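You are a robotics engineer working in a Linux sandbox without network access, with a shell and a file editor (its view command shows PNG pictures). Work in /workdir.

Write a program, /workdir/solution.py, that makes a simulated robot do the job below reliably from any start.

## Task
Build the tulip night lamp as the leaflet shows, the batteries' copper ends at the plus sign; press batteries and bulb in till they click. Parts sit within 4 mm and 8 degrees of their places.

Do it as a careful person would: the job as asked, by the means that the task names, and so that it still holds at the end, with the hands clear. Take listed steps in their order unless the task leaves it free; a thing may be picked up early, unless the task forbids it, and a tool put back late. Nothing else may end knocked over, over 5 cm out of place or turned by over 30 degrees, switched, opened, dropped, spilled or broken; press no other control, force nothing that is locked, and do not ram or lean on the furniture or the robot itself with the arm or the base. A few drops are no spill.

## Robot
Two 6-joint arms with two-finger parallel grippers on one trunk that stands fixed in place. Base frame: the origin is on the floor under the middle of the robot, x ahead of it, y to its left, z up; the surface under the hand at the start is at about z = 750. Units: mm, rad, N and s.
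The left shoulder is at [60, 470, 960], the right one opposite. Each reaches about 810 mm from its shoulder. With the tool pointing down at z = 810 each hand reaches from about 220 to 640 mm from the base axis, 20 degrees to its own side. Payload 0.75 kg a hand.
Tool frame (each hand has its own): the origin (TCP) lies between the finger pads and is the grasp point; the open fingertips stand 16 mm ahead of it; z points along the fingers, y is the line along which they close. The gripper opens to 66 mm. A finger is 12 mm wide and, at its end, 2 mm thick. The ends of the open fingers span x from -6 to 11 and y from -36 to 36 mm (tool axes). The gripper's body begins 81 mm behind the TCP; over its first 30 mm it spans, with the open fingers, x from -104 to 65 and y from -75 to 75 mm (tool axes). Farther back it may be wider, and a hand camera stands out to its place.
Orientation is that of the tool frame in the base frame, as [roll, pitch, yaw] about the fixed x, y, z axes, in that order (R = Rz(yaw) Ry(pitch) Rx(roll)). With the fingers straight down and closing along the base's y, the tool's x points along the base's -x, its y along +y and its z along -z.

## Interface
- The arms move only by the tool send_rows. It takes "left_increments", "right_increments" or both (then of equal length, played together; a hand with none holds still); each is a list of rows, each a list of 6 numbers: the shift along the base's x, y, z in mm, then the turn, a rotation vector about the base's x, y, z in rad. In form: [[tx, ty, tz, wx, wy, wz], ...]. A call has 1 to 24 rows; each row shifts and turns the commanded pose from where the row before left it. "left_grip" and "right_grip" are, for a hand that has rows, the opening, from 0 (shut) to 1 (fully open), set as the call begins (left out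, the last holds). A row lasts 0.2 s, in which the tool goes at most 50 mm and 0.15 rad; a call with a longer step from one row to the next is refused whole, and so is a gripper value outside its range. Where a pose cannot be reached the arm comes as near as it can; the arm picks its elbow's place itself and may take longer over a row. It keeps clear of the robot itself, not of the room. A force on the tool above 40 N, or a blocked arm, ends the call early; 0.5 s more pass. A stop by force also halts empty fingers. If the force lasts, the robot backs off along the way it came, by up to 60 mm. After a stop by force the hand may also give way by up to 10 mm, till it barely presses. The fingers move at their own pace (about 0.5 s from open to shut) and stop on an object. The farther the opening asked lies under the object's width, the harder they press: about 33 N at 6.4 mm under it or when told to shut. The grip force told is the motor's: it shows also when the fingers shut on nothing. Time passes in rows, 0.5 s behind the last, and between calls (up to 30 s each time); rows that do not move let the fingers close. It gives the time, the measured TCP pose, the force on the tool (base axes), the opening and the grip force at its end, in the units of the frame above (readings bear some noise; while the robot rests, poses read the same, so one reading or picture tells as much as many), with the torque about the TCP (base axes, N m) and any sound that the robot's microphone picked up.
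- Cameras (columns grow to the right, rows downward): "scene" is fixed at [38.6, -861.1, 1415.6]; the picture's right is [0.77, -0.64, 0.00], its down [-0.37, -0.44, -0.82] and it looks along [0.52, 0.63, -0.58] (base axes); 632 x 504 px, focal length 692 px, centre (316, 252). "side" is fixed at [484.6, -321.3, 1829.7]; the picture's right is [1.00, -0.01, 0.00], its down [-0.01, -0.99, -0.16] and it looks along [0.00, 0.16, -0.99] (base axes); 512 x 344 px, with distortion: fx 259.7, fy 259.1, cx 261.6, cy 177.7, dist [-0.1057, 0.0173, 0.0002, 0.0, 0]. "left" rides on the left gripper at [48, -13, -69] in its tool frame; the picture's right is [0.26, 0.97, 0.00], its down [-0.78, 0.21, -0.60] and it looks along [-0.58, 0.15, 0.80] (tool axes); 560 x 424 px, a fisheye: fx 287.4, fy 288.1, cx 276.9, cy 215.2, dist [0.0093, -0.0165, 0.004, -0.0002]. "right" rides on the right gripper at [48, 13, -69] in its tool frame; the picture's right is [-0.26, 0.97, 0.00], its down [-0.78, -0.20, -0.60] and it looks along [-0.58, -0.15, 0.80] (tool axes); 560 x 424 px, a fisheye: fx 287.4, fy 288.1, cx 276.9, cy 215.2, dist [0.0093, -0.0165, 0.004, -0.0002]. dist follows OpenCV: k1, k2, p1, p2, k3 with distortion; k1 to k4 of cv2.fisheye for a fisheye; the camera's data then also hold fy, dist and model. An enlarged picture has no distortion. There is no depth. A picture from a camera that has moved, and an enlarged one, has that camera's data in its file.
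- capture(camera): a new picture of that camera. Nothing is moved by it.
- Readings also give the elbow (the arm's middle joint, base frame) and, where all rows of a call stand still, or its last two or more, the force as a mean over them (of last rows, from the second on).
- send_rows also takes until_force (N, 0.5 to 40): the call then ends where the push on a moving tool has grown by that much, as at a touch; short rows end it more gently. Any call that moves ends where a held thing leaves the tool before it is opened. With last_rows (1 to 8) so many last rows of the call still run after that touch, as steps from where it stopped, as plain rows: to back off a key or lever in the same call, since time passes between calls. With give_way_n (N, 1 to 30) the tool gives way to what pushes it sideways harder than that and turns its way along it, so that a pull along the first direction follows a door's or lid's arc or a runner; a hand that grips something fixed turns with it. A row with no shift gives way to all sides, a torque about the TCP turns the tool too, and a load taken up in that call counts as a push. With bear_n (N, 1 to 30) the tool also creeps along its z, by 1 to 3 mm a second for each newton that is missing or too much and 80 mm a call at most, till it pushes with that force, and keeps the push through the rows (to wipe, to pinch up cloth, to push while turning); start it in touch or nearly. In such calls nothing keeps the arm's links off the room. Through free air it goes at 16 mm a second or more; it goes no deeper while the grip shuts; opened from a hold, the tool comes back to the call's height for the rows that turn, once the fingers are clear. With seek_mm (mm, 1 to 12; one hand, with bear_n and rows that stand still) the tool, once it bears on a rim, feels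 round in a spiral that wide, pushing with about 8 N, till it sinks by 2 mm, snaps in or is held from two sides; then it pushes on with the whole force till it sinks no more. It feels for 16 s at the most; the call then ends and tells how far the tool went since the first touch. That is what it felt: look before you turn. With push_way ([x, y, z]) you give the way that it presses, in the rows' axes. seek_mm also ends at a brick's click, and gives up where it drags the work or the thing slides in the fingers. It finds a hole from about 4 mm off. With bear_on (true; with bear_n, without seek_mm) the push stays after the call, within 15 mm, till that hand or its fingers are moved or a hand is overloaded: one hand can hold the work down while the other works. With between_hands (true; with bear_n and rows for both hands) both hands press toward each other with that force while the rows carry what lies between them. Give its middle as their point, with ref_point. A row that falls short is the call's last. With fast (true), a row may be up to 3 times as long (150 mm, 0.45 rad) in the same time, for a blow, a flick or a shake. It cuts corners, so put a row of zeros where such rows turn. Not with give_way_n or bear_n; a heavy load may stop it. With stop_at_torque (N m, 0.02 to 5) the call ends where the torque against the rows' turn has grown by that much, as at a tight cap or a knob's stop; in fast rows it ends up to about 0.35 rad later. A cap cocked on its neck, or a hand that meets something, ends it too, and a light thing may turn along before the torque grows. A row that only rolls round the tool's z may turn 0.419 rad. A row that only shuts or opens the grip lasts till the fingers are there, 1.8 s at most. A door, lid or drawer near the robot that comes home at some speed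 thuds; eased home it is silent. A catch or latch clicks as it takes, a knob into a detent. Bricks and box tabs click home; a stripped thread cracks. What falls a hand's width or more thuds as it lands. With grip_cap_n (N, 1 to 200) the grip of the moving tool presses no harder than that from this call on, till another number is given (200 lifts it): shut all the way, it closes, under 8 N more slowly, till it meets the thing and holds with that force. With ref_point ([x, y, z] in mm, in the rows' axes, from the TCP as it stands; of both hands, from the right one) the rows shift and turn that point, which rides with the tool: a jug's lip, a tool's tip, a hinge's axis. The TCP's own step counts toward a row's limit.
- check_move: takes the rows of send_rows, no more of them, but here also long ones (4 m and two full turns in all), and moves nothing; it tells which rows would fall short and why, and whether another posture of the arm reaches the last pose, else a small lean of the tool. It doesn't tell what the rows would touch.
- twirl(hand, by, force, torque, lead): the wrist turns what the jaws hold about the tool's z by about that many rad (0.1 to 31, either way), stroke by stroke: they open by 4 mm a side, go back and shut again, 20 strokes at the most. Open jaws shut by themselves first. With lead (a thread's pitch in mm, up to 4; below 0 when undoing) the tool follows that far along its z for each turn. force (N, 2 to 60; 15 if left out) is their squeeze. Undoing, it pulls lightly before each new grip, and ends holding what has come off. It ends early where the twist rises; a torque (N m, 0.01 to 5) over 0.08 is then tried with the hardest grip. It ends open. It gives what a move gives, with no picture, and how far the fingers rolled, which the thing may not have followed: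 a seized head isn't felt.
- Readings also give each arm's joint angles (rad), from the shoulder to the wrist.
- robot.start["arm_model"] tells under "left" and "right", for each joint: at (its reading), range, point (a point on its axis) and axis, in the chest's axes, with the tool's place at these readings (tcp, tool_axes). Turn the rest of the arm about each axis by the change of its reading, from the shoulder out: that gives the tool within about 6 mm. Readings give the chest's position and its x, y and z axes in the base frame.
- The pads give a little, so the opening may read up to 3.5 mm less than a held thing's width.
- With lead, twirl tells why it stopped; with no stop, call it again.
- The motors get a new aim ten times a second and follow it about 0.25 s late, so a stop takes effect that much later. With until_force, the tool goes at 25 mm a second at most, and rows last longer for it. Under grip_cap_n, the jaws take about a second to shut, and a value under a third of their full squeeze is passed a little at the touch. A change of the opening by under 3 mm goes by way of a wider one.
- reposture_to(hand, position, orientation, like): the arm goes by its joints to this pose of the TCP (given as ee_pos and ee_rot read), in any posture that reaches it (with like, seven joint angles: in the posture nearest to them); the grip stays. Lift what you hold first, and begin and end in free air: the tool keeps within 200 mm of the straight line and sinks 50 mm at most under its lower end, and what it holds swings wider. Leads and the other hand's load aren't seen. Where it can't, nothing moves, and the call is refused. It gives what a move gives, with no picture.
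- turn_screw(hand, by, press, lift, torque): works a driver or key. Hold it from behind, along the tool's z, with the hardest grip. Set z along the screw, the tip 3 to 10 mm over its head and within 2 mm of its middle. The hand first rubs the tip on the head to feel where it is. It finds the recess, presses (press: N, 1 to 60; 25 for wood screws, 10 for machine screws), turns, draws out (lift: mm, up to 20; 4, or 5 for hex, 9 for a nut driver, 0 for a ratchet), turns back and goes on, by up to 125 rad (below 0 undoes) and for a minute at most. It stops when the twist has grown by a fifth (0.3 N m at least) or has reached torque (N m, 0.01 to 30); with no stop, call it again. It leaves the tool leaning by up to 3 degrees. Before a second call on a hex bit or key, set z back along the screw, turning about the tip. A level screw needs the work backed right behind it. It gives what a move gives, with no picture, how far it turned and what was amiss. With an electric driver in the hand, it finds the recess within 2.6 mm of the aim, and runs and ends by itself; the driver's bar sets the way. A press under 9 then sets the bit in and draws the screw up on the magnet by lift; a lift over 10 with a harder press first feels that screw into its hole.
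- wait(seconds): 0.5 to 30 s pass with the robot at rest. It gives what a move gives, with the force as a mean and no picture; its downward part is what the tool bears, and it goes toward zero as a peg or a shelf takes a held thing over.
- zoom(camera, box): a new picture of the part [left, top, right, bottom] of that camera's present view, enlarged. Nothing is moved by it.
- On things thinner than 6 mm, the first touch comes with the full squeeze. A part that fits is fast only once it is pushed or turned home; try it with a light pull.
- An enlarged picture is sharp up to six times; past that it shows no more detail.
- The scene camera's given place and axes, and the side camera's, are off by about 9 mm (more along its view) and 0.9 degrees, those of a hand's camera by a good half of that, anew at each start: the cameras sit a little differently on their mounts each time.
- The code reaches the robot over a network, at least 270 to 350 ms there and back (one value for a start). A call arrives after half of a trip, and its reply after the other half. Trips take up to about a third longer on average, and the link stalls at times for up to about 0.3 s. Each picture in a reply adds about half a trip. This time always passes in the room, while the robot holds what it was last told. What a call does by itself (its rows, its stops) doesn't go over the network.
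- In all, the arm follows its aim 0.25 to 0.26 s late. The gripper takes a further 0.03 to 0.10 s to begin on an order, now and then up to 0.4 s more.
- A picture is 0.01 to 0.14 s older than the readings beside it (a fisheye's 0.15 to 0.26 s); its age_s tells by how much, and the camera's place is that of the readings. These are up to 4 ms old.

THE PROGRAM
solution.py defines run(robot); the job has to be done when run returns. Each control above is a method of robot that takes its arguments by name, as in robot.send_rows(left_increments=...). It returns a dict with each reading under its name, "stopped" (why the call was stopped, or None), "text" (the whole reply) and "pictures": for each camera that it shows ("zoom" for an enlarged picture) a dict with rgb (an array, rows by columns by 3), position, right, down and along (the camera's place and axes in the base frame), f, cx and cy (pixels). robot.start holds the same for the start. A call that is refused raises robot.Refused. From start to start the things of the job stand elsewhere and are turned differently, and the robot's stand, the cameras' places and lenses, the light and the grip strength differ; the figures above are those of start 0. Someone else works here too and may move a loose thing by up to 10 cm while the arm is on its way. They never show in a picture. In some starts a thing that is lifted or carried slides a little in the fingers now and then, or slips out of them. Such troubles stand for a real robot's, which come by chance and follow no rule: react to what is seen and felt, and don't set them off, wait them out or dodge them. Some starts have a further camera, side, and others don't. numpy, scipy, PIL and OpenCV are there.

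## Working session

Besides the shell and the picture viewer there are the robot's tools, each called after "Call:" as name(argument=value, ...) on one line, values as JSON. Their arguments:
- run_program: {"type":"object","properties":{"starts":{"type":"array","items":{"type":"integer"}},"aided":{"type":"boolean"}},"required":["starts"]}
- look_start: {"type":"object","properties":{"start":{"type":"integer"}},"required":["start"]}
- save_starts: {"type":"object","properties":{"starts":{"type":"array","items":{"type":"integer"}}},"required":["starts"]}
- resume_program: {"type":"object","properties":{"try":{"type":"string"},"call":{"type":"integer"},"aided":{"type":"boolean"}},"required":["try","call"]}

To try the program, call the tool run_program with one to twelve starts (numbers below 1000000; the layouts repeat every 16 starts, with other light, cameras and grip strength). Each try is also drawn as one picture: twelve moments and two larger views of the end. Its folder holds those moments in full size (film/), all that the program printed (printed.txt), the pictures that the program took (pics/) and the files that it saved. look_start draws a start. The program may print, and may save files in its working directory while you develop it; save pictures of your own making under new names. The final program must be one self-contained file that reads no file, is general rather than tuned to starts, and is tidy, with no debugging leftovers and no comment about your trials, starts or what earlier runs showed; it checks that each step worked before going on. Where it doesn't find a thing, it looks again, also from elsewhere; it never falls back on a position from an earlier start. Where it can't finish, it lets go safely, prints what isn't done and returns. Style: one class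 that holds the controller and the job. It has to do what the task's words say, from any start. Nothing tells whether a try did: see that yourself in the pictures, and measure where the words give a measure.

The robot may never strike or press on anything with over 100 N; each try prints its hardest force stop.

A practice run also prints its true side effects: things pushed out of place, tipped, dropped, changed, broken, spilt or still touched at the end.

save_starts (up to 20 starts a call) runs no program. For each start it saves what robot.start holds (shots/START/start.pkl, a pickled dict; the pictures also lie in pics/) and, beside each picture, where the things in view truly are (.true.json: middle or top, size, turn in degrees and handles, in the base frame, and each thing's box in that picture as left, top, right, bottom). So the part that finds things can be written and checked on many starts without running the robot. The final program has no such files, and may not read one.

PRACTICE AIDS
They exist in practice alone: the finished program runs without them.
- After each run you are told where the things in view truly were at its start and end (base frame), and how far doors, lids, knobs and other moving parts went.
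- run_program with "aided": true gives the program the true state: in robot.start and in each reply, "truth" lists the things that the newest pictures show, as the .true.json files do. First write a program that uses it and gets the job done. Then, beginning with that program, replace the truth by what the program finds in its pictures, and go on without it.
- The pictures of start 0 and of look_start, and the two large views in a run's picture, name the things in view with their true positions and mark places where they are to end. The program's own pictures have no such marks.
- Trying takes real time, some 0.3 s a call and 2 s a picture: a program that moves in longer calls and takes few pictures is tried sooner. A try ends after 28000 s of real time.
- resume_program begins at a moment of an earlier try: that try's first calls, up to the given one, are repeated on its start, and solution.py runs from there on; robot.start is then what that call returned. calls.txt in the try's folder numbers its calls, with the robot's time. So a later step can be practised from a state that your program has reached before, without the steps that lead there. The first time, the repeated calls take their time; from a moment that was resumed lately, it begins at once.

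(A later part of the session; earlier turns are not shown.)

Call:
run_program(starts=[139,140,141,143,147,148,150,154], aided=true)

```text
start 139: the program ran to its end; ended at 1064 s after 592 calls; force stops 0; side effects: none; picture: runs/033_start139/film.png
truly, at the start (base frame, mm): wooden lamp foot middle [332.0, -251.0, 771.0], turned -3.0 degrees; green moss deck middle [321.0, -408.0, 770.0], turned 105.0 degrees; pink chenille tulip middle [377.0, 48.0, 810.0], turned -88.0 degrees; pink chenille tulip middle [379.0, -27.0, 810.0], turned -88.0 degrees; pink chenille tulip middle [382.0, -102.0, 810.0], turned -88.0 degrees; clear dome middle [425.0, -650.0, 842.0], turned -88.0 degrees; pink bow ring middle [452.0, -308.0, 757.0], turned -95.0 degrees; teal battery middle [513.0, -89.0, 757.0], turned 59.0 degrees; teal battery middle [464.0, -219.0, 757.0], turned -159.0 degrees; plug-in bulb middle [480.0, -156.0, 757.0], turned 36.0 degrees; tulip board middle [337.0, -28.0, 764.0], turned -88.0 degrees; dome board middle [374.0, -544.0, 754.0], turned -98.0 degrees; green floral tape roll middle [510.0, 245.0, 756.0], turned -90.0 degrees; night lamp leaflet middle [686.0, -160.0, 926.0], turned -87.0 degrees
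truly, at the end (base frame, mm): wooden lamp foot middle [332.0, -250.0, 771.0], turned -3.0 degrees; green moss deck middle [332.0, -250.0, 792.0], turned 117.0 degrees; pink chenille tulip middle [377.0, 48.0, 810.0], turned -88.0 degrees; pink chenille tulip middle [379.0, -27.0, 810.0], turned -88.0 degrees; pink chenille tulip middle [382.0, -102.0, 810.0], turned -88.0 degrees; clear dome middle [331.0, -251.0, 869.0], turned -28.0 degrees; pink bow ring middle [330.0, -255.0, 935.0], turned -1.0 degrees; teal battery middle [513.0, -89.0, 757.0], turned 59.0 degrees; teal battery middle [464.0, -219.0, 757.0], turned -159.0 degrees; plug-in bulb middle [480.0, -156.0, 757.0], turned 36.0 degrees; dome board middle [375.0, -543.0, 754.0], turned -99.0 degrees; spare glue stick middle [475.0, 370.0, 753.0], turned -86.0 degrees; pliers middle [548.0, 348.0, 758.0], turned -80.0 degrees; green floral tape roll middle [510.0, 245.0, 756.0], turned -90.0 degrees
truly, parts that move: glue gun trigger turns from 0 (shut) to 22 (open) degrees: -0 at the start, -0 to -0 on the way, -0 at the end; glue gun switch turns from -12 (shut) to 12 (open) degrees: 12 at the start, 12 to 12 on the way, 12 at the end

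start 140: the program ran to its end; ended at 1016 s after 592 calls; force stops 1, the hardest at 47 N; side effects: none; picture: runs/033_start140/film.png
truly, at the start (base frame, mm): wooden lamp foot middle [478.0, -242.0, 771.0], turned -43.0 degrees; green moss deck middle [439.0, -491.0, 770.0], turned -1.0 degrees; pink chenille tulip middle [347.0, 82.0, 810.0], turned -80.0 degrees; pink chenille tulip middle [361.0, 9.0, 810.0], turned -80.0 degrees; pink chenille tulip middle [374.0, -65.0, 810.0], turned -80.0 degrees; clear dome middle [286.0, -589.0, 842.0], turned 75.0 degrees; pink bow ring middle [335.0, -176.0, 757.0], turned 162.0 degrees; teal battery middle [307.0, -61.0, 765.0], turned -164.0 degrees; teal battery middle [291.0, -343.0, 757.0], turned -133.0 degrees; plug-in bulb middle [333.0, -243.0, 757.0], turned 68.0 degrees; tulip board middle [319.0, 1.0, 764.0], turned -80.0 degrees; dome board middle [355.0, -546.0, 754.0], turned -94.0 degrees; green floral tape roll middle [510.0, 245.0, 756.0], turned -90.0 degrees; night lamp leaflet middle [725.0, -144.0, 926.0], turned -88.0 degrees; pink pipe cleaner flower middle [608.0, 80.0, 769.0], turned -84.0 degrees; spare glue stick middle [475.0, 370.0, 753.0], turned -86.0 degrees
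truly, at the end (base frame, mm): wooden lamp foot middle [478.0, -242.0, 771.0], turned -43.0 degrees; green moss deck middle [479.0, -242.0, 792.0], turned 77.0 degrees; pink chenille tulip middle [347.0, 82.0, 810.0], turned -80.0 degrees; pink chenille tulip middle [361.0, 9.0, 810.0], turned -80.0 degrees; pink chenille tulip middle [374.0, -65.0, 810.0], turned -80.0 degrees; clear dome middle [294.0, -322.0, 834.0], turned 122.0 degrees; pink bow ring middle [291.0, -325.0, 900.0], turned -49.0 degrees; teal battery middle [307.0, -61.0, 765.0], turned -164.0 degrees; teal battery middle [294.0, -346.0, 757.0], turned -132.0 degrees; plug-in bulb middle [262.0, -311.0, 757.0], turned 12.0 degrees; dome board middle [355.0, -546.0, 754.0], turned -94.0 degrees; pliers middle [548.0, 348.0, 758.0], turned -80.0 degrees

start 141: the program ran to its end; ended at 527 s after 313 calls; force stops 0; side effects: none; picture: runs/033_start141/film.png
truly, at the start (base frame, mm): wooden lamp foot middle [438.0, -123.0, 771.0], turned -96.0 degrees; green moss deck middle [330.0, -308.0, 770.0], turned 140.0 degrees; pink chenille tulip middle [342.0, 237.0, 810.0], turned -87.0 degrees; pink chenille tulip middle [346.0, 162.0, 810.0], turned -87.0 degrees; pink chenille tulip middle [350.0, 87.0, 810.0], turned -87.0 degrees; clear dome middle [514.0, -314.0, 839.0], turned 177.0 degrees; pink bow ring middle [254.0, -22.0, 757.0], turned 13.0 degrees; teal battery middle [356.0, -15.0, 757.0], turned -37.0 degrees; teal battery middle [286.0, 211.0, 765.0], turned -163.0 degrees; plug-in bulb middle [397.0, 122.0, 761.0], turned -49.0 degrees; tulip board middle [303.0, 160.0, 764.0], turned -87.0 degrees; green floral tape roll middle [510.0, 395.0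, 756.0], turned -90.0 degrees; night lamp leaflet middle [732.0, 8.0, 926.0], turned -87.0 degrees; pink pipe cleaner flower middle [608.0, 230.0, 769.0], turned -84.0 degrees; dome board middle [386.0, -399.0, 754.0], turned -93.0 degrees; spare glue stick middle [475.0, 520.0, 753.0], turned -86.0 degrees
truly, at the end (base frame, mm): wooden lamp foot middle [456.0, -135.0, 771.0], turned -96.0 degrees; green moss deck middle [456.0, -136.0, 792.0], turned 144.0 degrees; pink chenille tulip middle [342.0, 237.0, 810.0], turned -87.0 degrees; pink chenille tulip middle [346.0, 162.0, 810.0], turned -87.0 degrees; pink chenille tulip middle [350.0, 87.0, 810.0], turned -87.0 degrees; clear dome middle [323.0, -42.0, 805.0], turned -128.0 degrees; pink bow ring middle [272.0, -9.0, 769.0], turned -125.0 degrees; teal battery middle [385.0, 23.0, 757.0], turned -35.0 degrees; teal battery middle [286.0, 211.0, 765.0], turned -163.0 degrees; plug-in bulb middle [397.0, 122.0, 761.0], turned -49.0 degrees; dome board middle [386.0, -399.0, 754.0], turned -93.0 degrees; spare glue stick middle [475.0, 520.0, 753.0], turned -86.0 degrees; green floral tape roll middle [510.0, 395.0, 756.0], turned -90.0 degrees; pliers middle [548.0, 498.0, 758.0], turned -80.0 degrees; tulip board middle [303.0, 160.0, 764.0], turned -87.0 degrees
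Stopped: dev abort. Not in the lamp: tulip, battery, bulb, ring.

start 143: the program ran to its end; ended at 1404 s after 707 calls; force stops 0; side effects: none; picture: runs/033_start143/film.png
truly, at the start (base frame, mm): wooden lamp foot middle [344.0, -154.0, 771.0], turned 89.0 degrees; green moss deck middle [403.0, -367.0, 770.0], turned -83.0 degrees; pink chenille tulip middle [428.0, 165.0, 810.0], turned -90.0 degrees; pink chenille tulip middle [428.0, 90.0, 810.0], turned -90.0 degrees; pink chenille tulip middle [428.0, 15.0, 810.0], turned -90.0 degrees; clear dome middle [373.0, -506.0, 842.0], turned 87.0 degrees; pink bow ring middle [519.0, -102.0, 757.0], turned -39.0 degrees; teal battery middle [522.0, 60.0, 757.0], turned 67.0 degrees; teal battery middle [445.0, 246.0, 757.0], turned -138.0 degrees; plug-in bulb middle [416.0, 251.0, 757.0], turned -67.0 degrees; tulip board middle [385.0, 90.0, 764.0], turned -90.0 degrees; dome board middle [413.0, -445.0, 754.0], turned -83.0 degrees; green floral tape roll middle [560.0, 345.0, 756.0], turned -90.0 degrees; night lamp leaflet middle [727.0, -39.0, 926.0], turned -89.0 degrees
truly, at the end (base frame, mm): wooden lamp foot middle [348.0, -149.0, 771.0], turned 89.0 degrees; green moss deck middle [349.0, -148.0, 792.0], turned -31.0 degrees; pink chenille tulip middle [431.0, 160.0, 810.0], turned -88.0 degrees; pink chenille tulip middle [431.0, 85.0, 810.0], turned -87.0 degrees; pink chenille tulip middle [431.0, 9.0, 810.0], turned -87.0 degrees; clear dome middle [347.0, -150.0, 869.0], turned 155.0 degrees; pink bow ring middle [351.0, -151.0, 935.0], turned 87.0 degrees; teal battery middle [522.0, 60.0, 757.0], turned 67.0 degrees; teal battery middle [445.0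, 246.0, 757.0], turned -138.0 degrees; plug-in bulb middle [416.0, 251.0, 757.0], turned -67.0 degrees; dome board middle [413.0, -445.0, 754.0], turned -83.0 degrees; spare glue stick middle [525.0, 470.0, 753.0], turned -86.0 degrees; green floral tape roll middle [560.0, 345.0, 756.0], turned -90.0 degrees; pliers middle [598.0, 448.0, 758.0], turned -80.0 degrees

start 147: the program ran to its end; ended at 680 s after 356 calls; force stops 0; side effects: desk lamp was pushed out of place; lamp bow is still touched; picture: runs/033_start147/film.png
truly, at the start (base frame, mm): wooden lamp foot middle [314.0, -198.0, 771.0], turned 130.0 degrees; green moss deck middle [379.0, -483.0, 770.0], turned -87.0 degrees; pink chenille tulip middle [365.0, 118.0, 810.0], turned -94.0 degrees; pink chenille tulip middle [360.0, 43.0, 810.0], turned -94.0 degrees; pink chenille tulip middle [355.0, -32.0, 810.0], turned -94.0 degrees; clear dome middle [539.0, -327.0, 834.0], turned -15.0 degrees; pink bow ring middle [504.0, -23.0, 757.0], turned 175.0 degrees; teal battery middle [444.0, -209.0, 757.0], turned 63.0 degrees; teal battery middle [390.0, 197.0, 757.0], turned 118.0 degrees; plug-in bulb middle [297.0, 10.0, 765.0], turned -7.0 degrees; tulip board middle [317.0, 46.0, 764.0], turned -94.0 degrees; dome board middle [374.0, -490.0, 754.0], turned -99.0 degrees; night lamp leaflet middle [710.0, -85.0, 926.0], turned -90.0 degrees; green floral tape roll middle [510.0, 295.0, 756.0], turned -90.0 degrees
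truly, at the end (base frame, mm): wooden lamp foot middle [314.0, -197.0, 771.0], turned 130.0 degrees; green moss deck middle [315.0, -197.0, 792.0], turned 12.0 degrees; pink chenille tulip middle [365.0, 119.0, 810.0], turned -94.0 degrees; pink chenille tulip middle [361.0, 44.0, 810.0], turned -94.0 degrees; pink chenille tulip middle [356.0, -30.0, 810.0], turned -94.0 degrees; clear dome middle [246.0, -294.0, 805.0], turned 32.0 degrees; pink bow ring middle [291.0, -422.0, 1084.0], turned 73.0 degrees; teal battery middle [444.0, -209.0, 757.0], turned 63.0 degrees; teal battery middle [390.0, 197.0, 757.0], turned 118.0 degrees; plug-in bulb middle [297.0, 11.0, 765.0], turned -7.0 degrees; dome board middle [374.0, -490.0, 754.0], turned -99.0 degrees; spare glue stick middle [475.0, 420.0, 753.0], turned -86.0 degrees; pliers middle [548.0, 398.0, 758.0], turned -80.0 degrees; green floral tape roll middle [510.0, 295.0, 756.0], turned -90.0 degrees
Stopped: dev abort. Not in the lamp: tulip, battery, bulb, ring.

start 148: the program ran to its end; ended at 707 s after 336 calls; force stops 0; side effects: lamp bow is still touched; picture: runs/033_start148/film.png
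truly, at the start (base frame, mm): wooden lamp foot middle [292.0, -141.0, 771.0], turned -162.0 degrees; green moss deck middle [282.0, -330.0, 770.0], turned 128.0 degrees; pink chenille tulip middle [356.0, 172.0, 810.0], turned -87.0 degrees; pink chenille tulip middle [360.0, 97.0, 810.0], turned -87.0 degrees; pink chenille tulip middle [364.0, 22.0, 810.0], turned -87.0 degrees; clear dome middle [300.0, -516.0, 842.0], turned -6.0 degrees; pink bow ring middle [480.0, -158.0, 757.0], turned -94.0 degrees; teal battery middle [271.0, 212.0, 765.0], turned 58.0 degrees; teal battery middle [418.0, 81.0, 762.0], turned -11.0 degrees; plug-in bulb middle [286.0, 154.0, 765.0], turned 4.0 degrees; tulip board middle [318.0, 95.0, 764.0], turned -87.0 degrees; dome board middle [317.0, -404.0, 754.0], turned -92.0 degrees; green floral tape roll middle [510.0, 345.0, 756.0], turned -90.0 degrees
truly, at the end (base frame, mm): wooden lamp foot middle [292.0, -140.0, 771.0], turned -162.0 degrees; green moss deck middle [293.0, -140.0, 792.0], turned -161.0 degrees; pink chenille tulip middle [356.0, 172.0, 810.0], turned -87.0 degrees; pink chenille tulip middle [360.0, 97.0, 810.0], turned -87.0 degrees; pink chenille tulip middle [364.0, 22.0, 810.0], turned -87.0 degrees; clear dome middle [293.0, -141.0, 869.0], turned 59.0 degrees; pink bow ring middle [96.0, -52.0, 155.0], turned -135.0 degrees; teal battery middle [271.0, 212.0, 765.0], turned 58.0 degrees; teal battery middle [418.0, 81.0, 762.0], turned -11.0 degrees; plug-in bulb middle [286.0, 154.0, 765.0], turned 4.0 degrees; dome board middle [317.0, -404.0, 754.0], turned -92.0 degrees; spare glue stick middle [475.0, 470.0, 753.0], turned -86.0 degrees; green floral tape roll middle [510.0, 345.0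, 756.0], turned -90.0 degrees; pliers middle [548.0, 448.0, 758.0], turned -80.0 degrees
Stopped: dev abort. Not in the lamp: tulip, battery, bulb, ring.

start 150: the program ran to its end; ended at 1226 s after 676 calls; force stops 0; side effects: lamp bow is still touched; picture: runs/033_start150/film.png
truly, at the start (base frame, mm): wooden lamp foot middle [566.0, -191.0, 771.0], turned -90.0 degrees; green moss deck middle [591.0, -358.0, 767.0], turned -29.0 degrees; pink chenille tulip middle [440.0, 96.0, 810.0], turned -86.0 degrees; pink chenille tulip middle [446.0, 22.0, 810.0], turned -86.0 degrees; pink chenille tulip middle [451.0, -53.0, 810.0], turned -86.0 degrees; clear dome middle [397.0, -516.0, 842.0], turned -95.0 degrees; pink bow ring middle [417.0, -152.0, 757.0], turned 142.0 degrees; teal battery middle [582.0, -17.0, 757.0], turned -71.0 degrees; teal battery middle [423.0, 227.0, 757.0], turned -47.0 degrees; plug-in bulb middle [399.0, 13.0, 765.0], turned -12.0 degrees; tulip board middle [403.0, 19.0, 764.0], turned -86.0 degrees; green floral tape roll middle [610.0, 295.0, 756.0], turned -90.0 degrees; dome board middle [465.0, -449.0, 754.0], turned -89.0 degrees
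truly, at the end (base frame, mm): wooden lamp foot middle [587.0, -192.0, 771.0], turned -92.0 degrees; green moss deck middle [586.0, -191.0, 792.0], turned 29.0 degrees; pink chenille tulip middle [424.0, 99.0, 810.0], turned -93.0 degrees; pink chenille tulip middle [420.0, 24.0, 810.0], turned -93.0 degrees; pink chenille tulip middle [407.0, -50.0, 810.0], turned -92.0 degrees; clear dome middle [509.0, -96.0, 805.0], turned 7.0 degrees; pink bow ring middle [289.0, -426.0, 1074.0], turned -91.0 degrees; teal battery middle [582.0, -17.0, 757.0], turned -71.0 degrees; teal battery middle [423.0, 227.0, 757.0], turned -47.0 degrees; plug-in bulb middle [374.0, 20.0, 765.0], turned -20.0 degrees; dome board middle [465.0, -449.0, 754.0], turned -89.0 degrees; spare glue stick middle [575.0, 420.0, 753.0], turned -86.0 degrees
truly, parts that move: glue gun switch turns from -12 (shut) to 12 (open) degrees: 12 at the start, 12 to 12 on the way, 12 at the end
Stopped: dev abort. Not in the lamp: tulip, battery, bulb, ring.

start 154: the program ran to its end; ended at 456 s after 235 calls; force stops 0; side effects: lamp bow is still touched; picture: runs/033_start154/film.png
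truly, at the start (base frame, mm): wooden lamp foot middle [585.0, -230.0, 771.0], turned -99.0 degrees; green moss deck middle [410.0, -416.0, 770.0], turned 80.0 degrees; pink chenille tulip middle [478.0, 65.0, 810.0], turned -90.0 degrees; pink chenille tulip middle [478.0, -10.0, 810.0], turned -90.0 degrees; pink chenille tulip middle [478.0, -85.0, 810.0], turned -90.0 degrees; clear dome middle [582.0, -571.0, 840.0], turned 101.0 degrees; pink bow ring middle [374.0, 137.0, 757.0], turned 67.0 degrees; teal battery middle [557.0, 21.0, 757.0], turned -94.0 degrees; teal battery middle [389.0, -199.0, 757.0], turned 72.0 degrees; plug-in bulb middle [433.0, -252.0, 757.0], turned 0.0 degrees; tulip board middle [435.0, -10.0, 764.0], turned -90.0 degrees; dome board middle [472.0, -499.0, 754.0], turned -87.0 degrees
truly, at the end (base frame, mm): wooden lamp foot middle [585.0, -230.0, 771.0], turned -99.0 degrees; green moss deck middle [585.0, -229.0, 792.0], turned 22.0 degrees; pink chenille tulip middle [479.0, 66.0, 810.0], turned -90.0 degrees; pink chenille tulip middle [479.0, -9.0, 810.0], turned -90.0 degrees; pink chenille tulip middle [479.0, -84.0, 810.0], turned -89.0 degrees; clear dome middle [585.0, -229.0, 869.0], turned 133.0 degrees; pink bow ring middle [289.0, -419.0, 1092.0], turned 97.0 degrees; teal battery middle [557.0, 21.0, 757.0], turned -94.0 degrees; teal battery middle [389.0, -199.0, 757.0], turned 72.0 degrees; plug-in bulb middle [433.0, -252.0, 757.0], turned 0.0 degrees; dome board middle [472.0, -499.0, 754.0], turned -87.0 degrees; spare glue stick middle [575.0, 370.0, 753.0], turned -86.0 degrees
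```

```bash
cd /workdir; grep -H '####' runs/033_*/log.txt | sed -E 's#runs/033_start([0-9]+)/log.txt:\[([0-9]+) [0-9]+s\] \#+ +(.*)#\1:\2 \3#' | sed -E 's/ +/ /g; s/\[ /[/g; s/ \]/]/g; s/ tNone//g' | cut -c1-200; grep -l Traceback runs/033_*/log.txt
```

```text
139:194 B 23.0/3.5 st21 h21.0 t1 st17 h20.6 t1 sunk2.6 F12 s16.0/6(z950 t12) up(z972 t11)(z869 t0) (z869 t0)
139:209 B 22.3/1.5
139:225 C P-
139:242 C P-
139:305 C 24.0/2.3 st21 h21.6 t15 st21 h24.0 t3 st17 h18.2 t5 sunk5.7 F17 s4.6/19(z945 t5) up(z960 t5)(z876 t4) (z869 t0)
139:398 C 24.5/2.0 st21 h20.6 t2 st17 h16.8 t2 sunk0.8 F4 s233.8/86(z1074 t14) st21 h22.4 t3 st17 h16.3 t1 sunk0.9 F1 s1.6/1(z949 t85) up(z969 t85)(z869 t0) (z869 t0)
139:475 C 24.5/1.1 st21 h20.4 t1 st21 h20.7 t1 st17 h17.2 t1 sunk0.6 F2 s0.9/1(z950 t83) up(z972 t83)(z869 t0) (z869 t0)
139:536 A 24.4/1.4 st21 h21.6 t0 st17 h16.8 t3 sunk1.2 F3 s2.2/2(z937 t0) up(z952 t2)(z876 t1) (z869 t0)
139:566 A 24.5/1.9 st21 h21.6 t0 st17 h17.4 t0 sunk1.0 F3 s1.2/1(z935 t0) up(z957 t0)(z869 t0) (z869 t0)
139:591 A 24.2/1.9 st21 h20.2 t1 st17 h18.2 t3 sunk0.5 F4 s0.9/1(z935 t0)
140:200 B 23.2/3.1 st21 h21.6 t1 st17 h18.2 t3 sunk1.8 F8 s1.6/3(z936 t2) up(z957 t1)(z889 t1) (z922 t1)
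140:228 B 24.0/2.9 st21 h21.6 t0 st17 h15.3 t0 sunk2.5 F5 s2.9/1(z938 t0) up(z962 t0)(z891 t0) (z925 t0)
140:255 B 24.0/2.6 st21 h16.1 t1 st17 h16.0 t1 sunk3.1 F10 s4.6/2(z942 t4) up(z965 t4)(z896 t4) (z930 t3)
140:335 C 24.4/1.8 st21 h21.1 t3 st17 h17.1 t8 st21 h21.3 t1 st17 h16.8 t1 sunk2.2 F22 s3.1/1(z909 t7) up(z925 t9)(z842 t6) (z840 t8)
140:377 C 24.3/1.4 st21 h21.4 t4 st17 h16.8 t10 st21 h20.9 t1 st17 h17.2 t2 sunk3.8 F23 s4.6/3(z910 t6) up(z929 t7)(z840 t7) (z840 t7)
140:421 C 24.3/1.3 st21 h21.1 t3 st17 h16.3 t8 st21 h20.9 t1 st17 h17.0 t2 sunk3.7 F15 s4.9/1(z911 t8) up(z927 t9)(z840 t7) (z840 t7)
140:475 A 23.9/1.7 st21 h22.1 t5 st17 h16.6 t6 sunk1.5 F4 s1.3/2(z908 t7) up(z931 t7)(z834 t0) (z834 t0)
140:570 A 24.4/2.1 st21 h20.7 t1 st17 h17.1 t1 sunk2.2 F16 s3.1/1(z903 t1) up(z926 t1)(z834 t0) (z834 t0)
140:591 A 24.2/1.8 st21 h20.9 t2 st17 h17.5 t2 sunk3.6 F19 s3.9/2(z904 t1)
141:196 C 23.5/2.8 st21 h21.6 t2 st17 h20.4 t2 sunk7.2 F7 s6.8/2(z941 t2) up(z960 t1)(z887 t1) (z928 t1)
runs/033_start141/log.txt: s.place(ring,p,dome); s.say('####',*s.rec)
143:204 B 23.4/3.2 st21 h21.1 t2 st17 h23.8 t34 st21 h21.9 t1 st17 h18.4 t6 sunk3.1 F12 s15.5/28(z950 t32) up(z969 t33)(z869 t0) (z869 t0)
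143:290 B 21.7/0.3 st21 h32.5 t7 st21 h24.2 t1 st17 h23.7 t2 sunk24.1 F35 s22.6/3(z956 t5) st21 h24.8 t6 st17 h25.1 t8 up(z786 t4)(z869 t0) (z869 t0)
143:396 B 22.1/0.8 st21 h22.3 t2 st17 h22.4 t3 sunk22.4 F25 s22.7/3(z956 t1) st21 h22.9 t2 st17 h22.8 t2 sunk23.3 F30 s22.1/2(z956 t2) st21 h22.9 t5 st17 h23.6 t5 sunk23.8 F28 s23.0/3(z956 t1) st21 h2
143:444 C 24.4/1.2 st21 h20.5 t4 st17 h20.6 t5 sunk-1.1 F10 s6.4/4(z941 t3) up(z954 t1)(z869 t0) (z869 t0)
143:487 C 23.8/1.5 st21 h22.6 t12 st21 h22.6 t10
143:660 A 24.8/1.6 st21 h21.6 t0 st17 h17.4 t0 sunk0.5 F2 s1.4/1(z937 t0) up(z954 t1)(z872 t1) (z869 t0)
143:685 A 24.5/1.7 st21 h21.1 t1 st17 h16.8 t1 sunk0.3 F3 s0.1/1(z935 t1) up(z954 t0)(z869 t1) (z869 t0)
143:706 A 24.6/1.6 st21 h21.2 t1 st17 h17.1 t1 sunk0.8 F2 s1.2/3(z936 t2)
147:192 C P-
runs/033_start147/log.txt: s.place(ring,p,dome); s.say('####',*s.rec)
148:213 C 23.3/2.7 st21 h21.2 t1 st17 h20.8 t4 sunk2.1 F10 s2.5/4(z950 t41) up(z971 t42)(z869 t0) (z869 t0)
150:215 A 32.4/1.7 st21 h21.5 t1 st17 h16.9 t2 sunk-0.2 F3 s0.9/1(z936 t1) up(z974 t2)(z869 t0) (z869 t0)
150:263 A 32.4/2.0 st21 h20.9 t2 st17 h18.9 t8 st21 h21.3 t1 st17 h12.9 t0 sunk1.1 F3 s1.0/1(z937 t1) up(z987 t3)(z869 t0) (z869 t0)
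150:292 A 32.5/1.6 st21 h19.9 t1 st17 h16.4 t2 sunk1.2 F3 s1.9/1(z938 t2) up(z984 t3)(z869 t0) (z869 t0)
150:357 B 23.6/3.1 st21 h21.1 t0 st17 h20.5 t7 sunk14.7 F6 s14.9/7(z949 t7) up(z983 t7)(z902 t3) (z923 t2)
150:388 B 23.7/4.2 st21 h21.7 t2 st17 h18.9 t2 sunk8.0 F6 s7.0/2(z946 t1) up(z984 t1)(z915 t1) (z927 t2)
150:420 B 23.8/4.2 st21 h18.5 t1 st17 h14.5 t1 sunk1.0 F2 s5.4/3(z941 t0) up(z988 t2)(z916 t2) (z933 t1)
runs/033_start150/log.txt: s.place(ring,p,dome); s.say('####',*s.rec)
154:216 C P-
154:232 C P-
runs/033_start141/log.txt
runs/033_start147/log.txt
runs/033_start148/log.txt
runs/033_start150/log.txt
```

```bash
cd /workdir; wc -l src/*.py; grep -n "shut=" src/*.py; cat build.py
```

```text
  163 src/a_base.py
  134 src/b_solid.py
  139 src/c_parts.py
  310 src/d_vision.py
  176 src/e_reach.py
  970 src/f_job.py
    8 src/g_run.py
 1900 total
src/e_reach.py:122:def handling(ways, reach_in, entry, hover, mouth=0, stop=-2, push=0, within=1., squeeze=200, shut=0., give=6,
src/e_reach.py:133:                  within=within, squeeze=squeeze, shut=shut, give=give, soft=soft, catch=catch)
src/e_reach.py:175:    'ring': handling(ring_holds(), 16, 28, 52, stop=1, within=.7, squeeze=4, shut=.85, soft=True, catch=19),
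import glob,sys
def source(skip=()):
    return '\n'.join(open(f).read().rstrip('\n')+'\n' for f in sorted(glob.glob('/workdir/src/*.py')) if not any(s in f for s in skip))
def load():
    import types
    m=types.ModuleType('S'); src=source(); open('/workdir/pics/S.py','w').write(src); exec(compile(src,'/workdir/pics/S.py','exec'),m.__dict__); return m
if __name__=='__main__':
    src=source()
    if len(sys.argv)>1: src+='\n\n'+'\n'.join(open(f).read() for f in sys.argv[1:])
    open('/workdir/solution.py','w').write(src)
```

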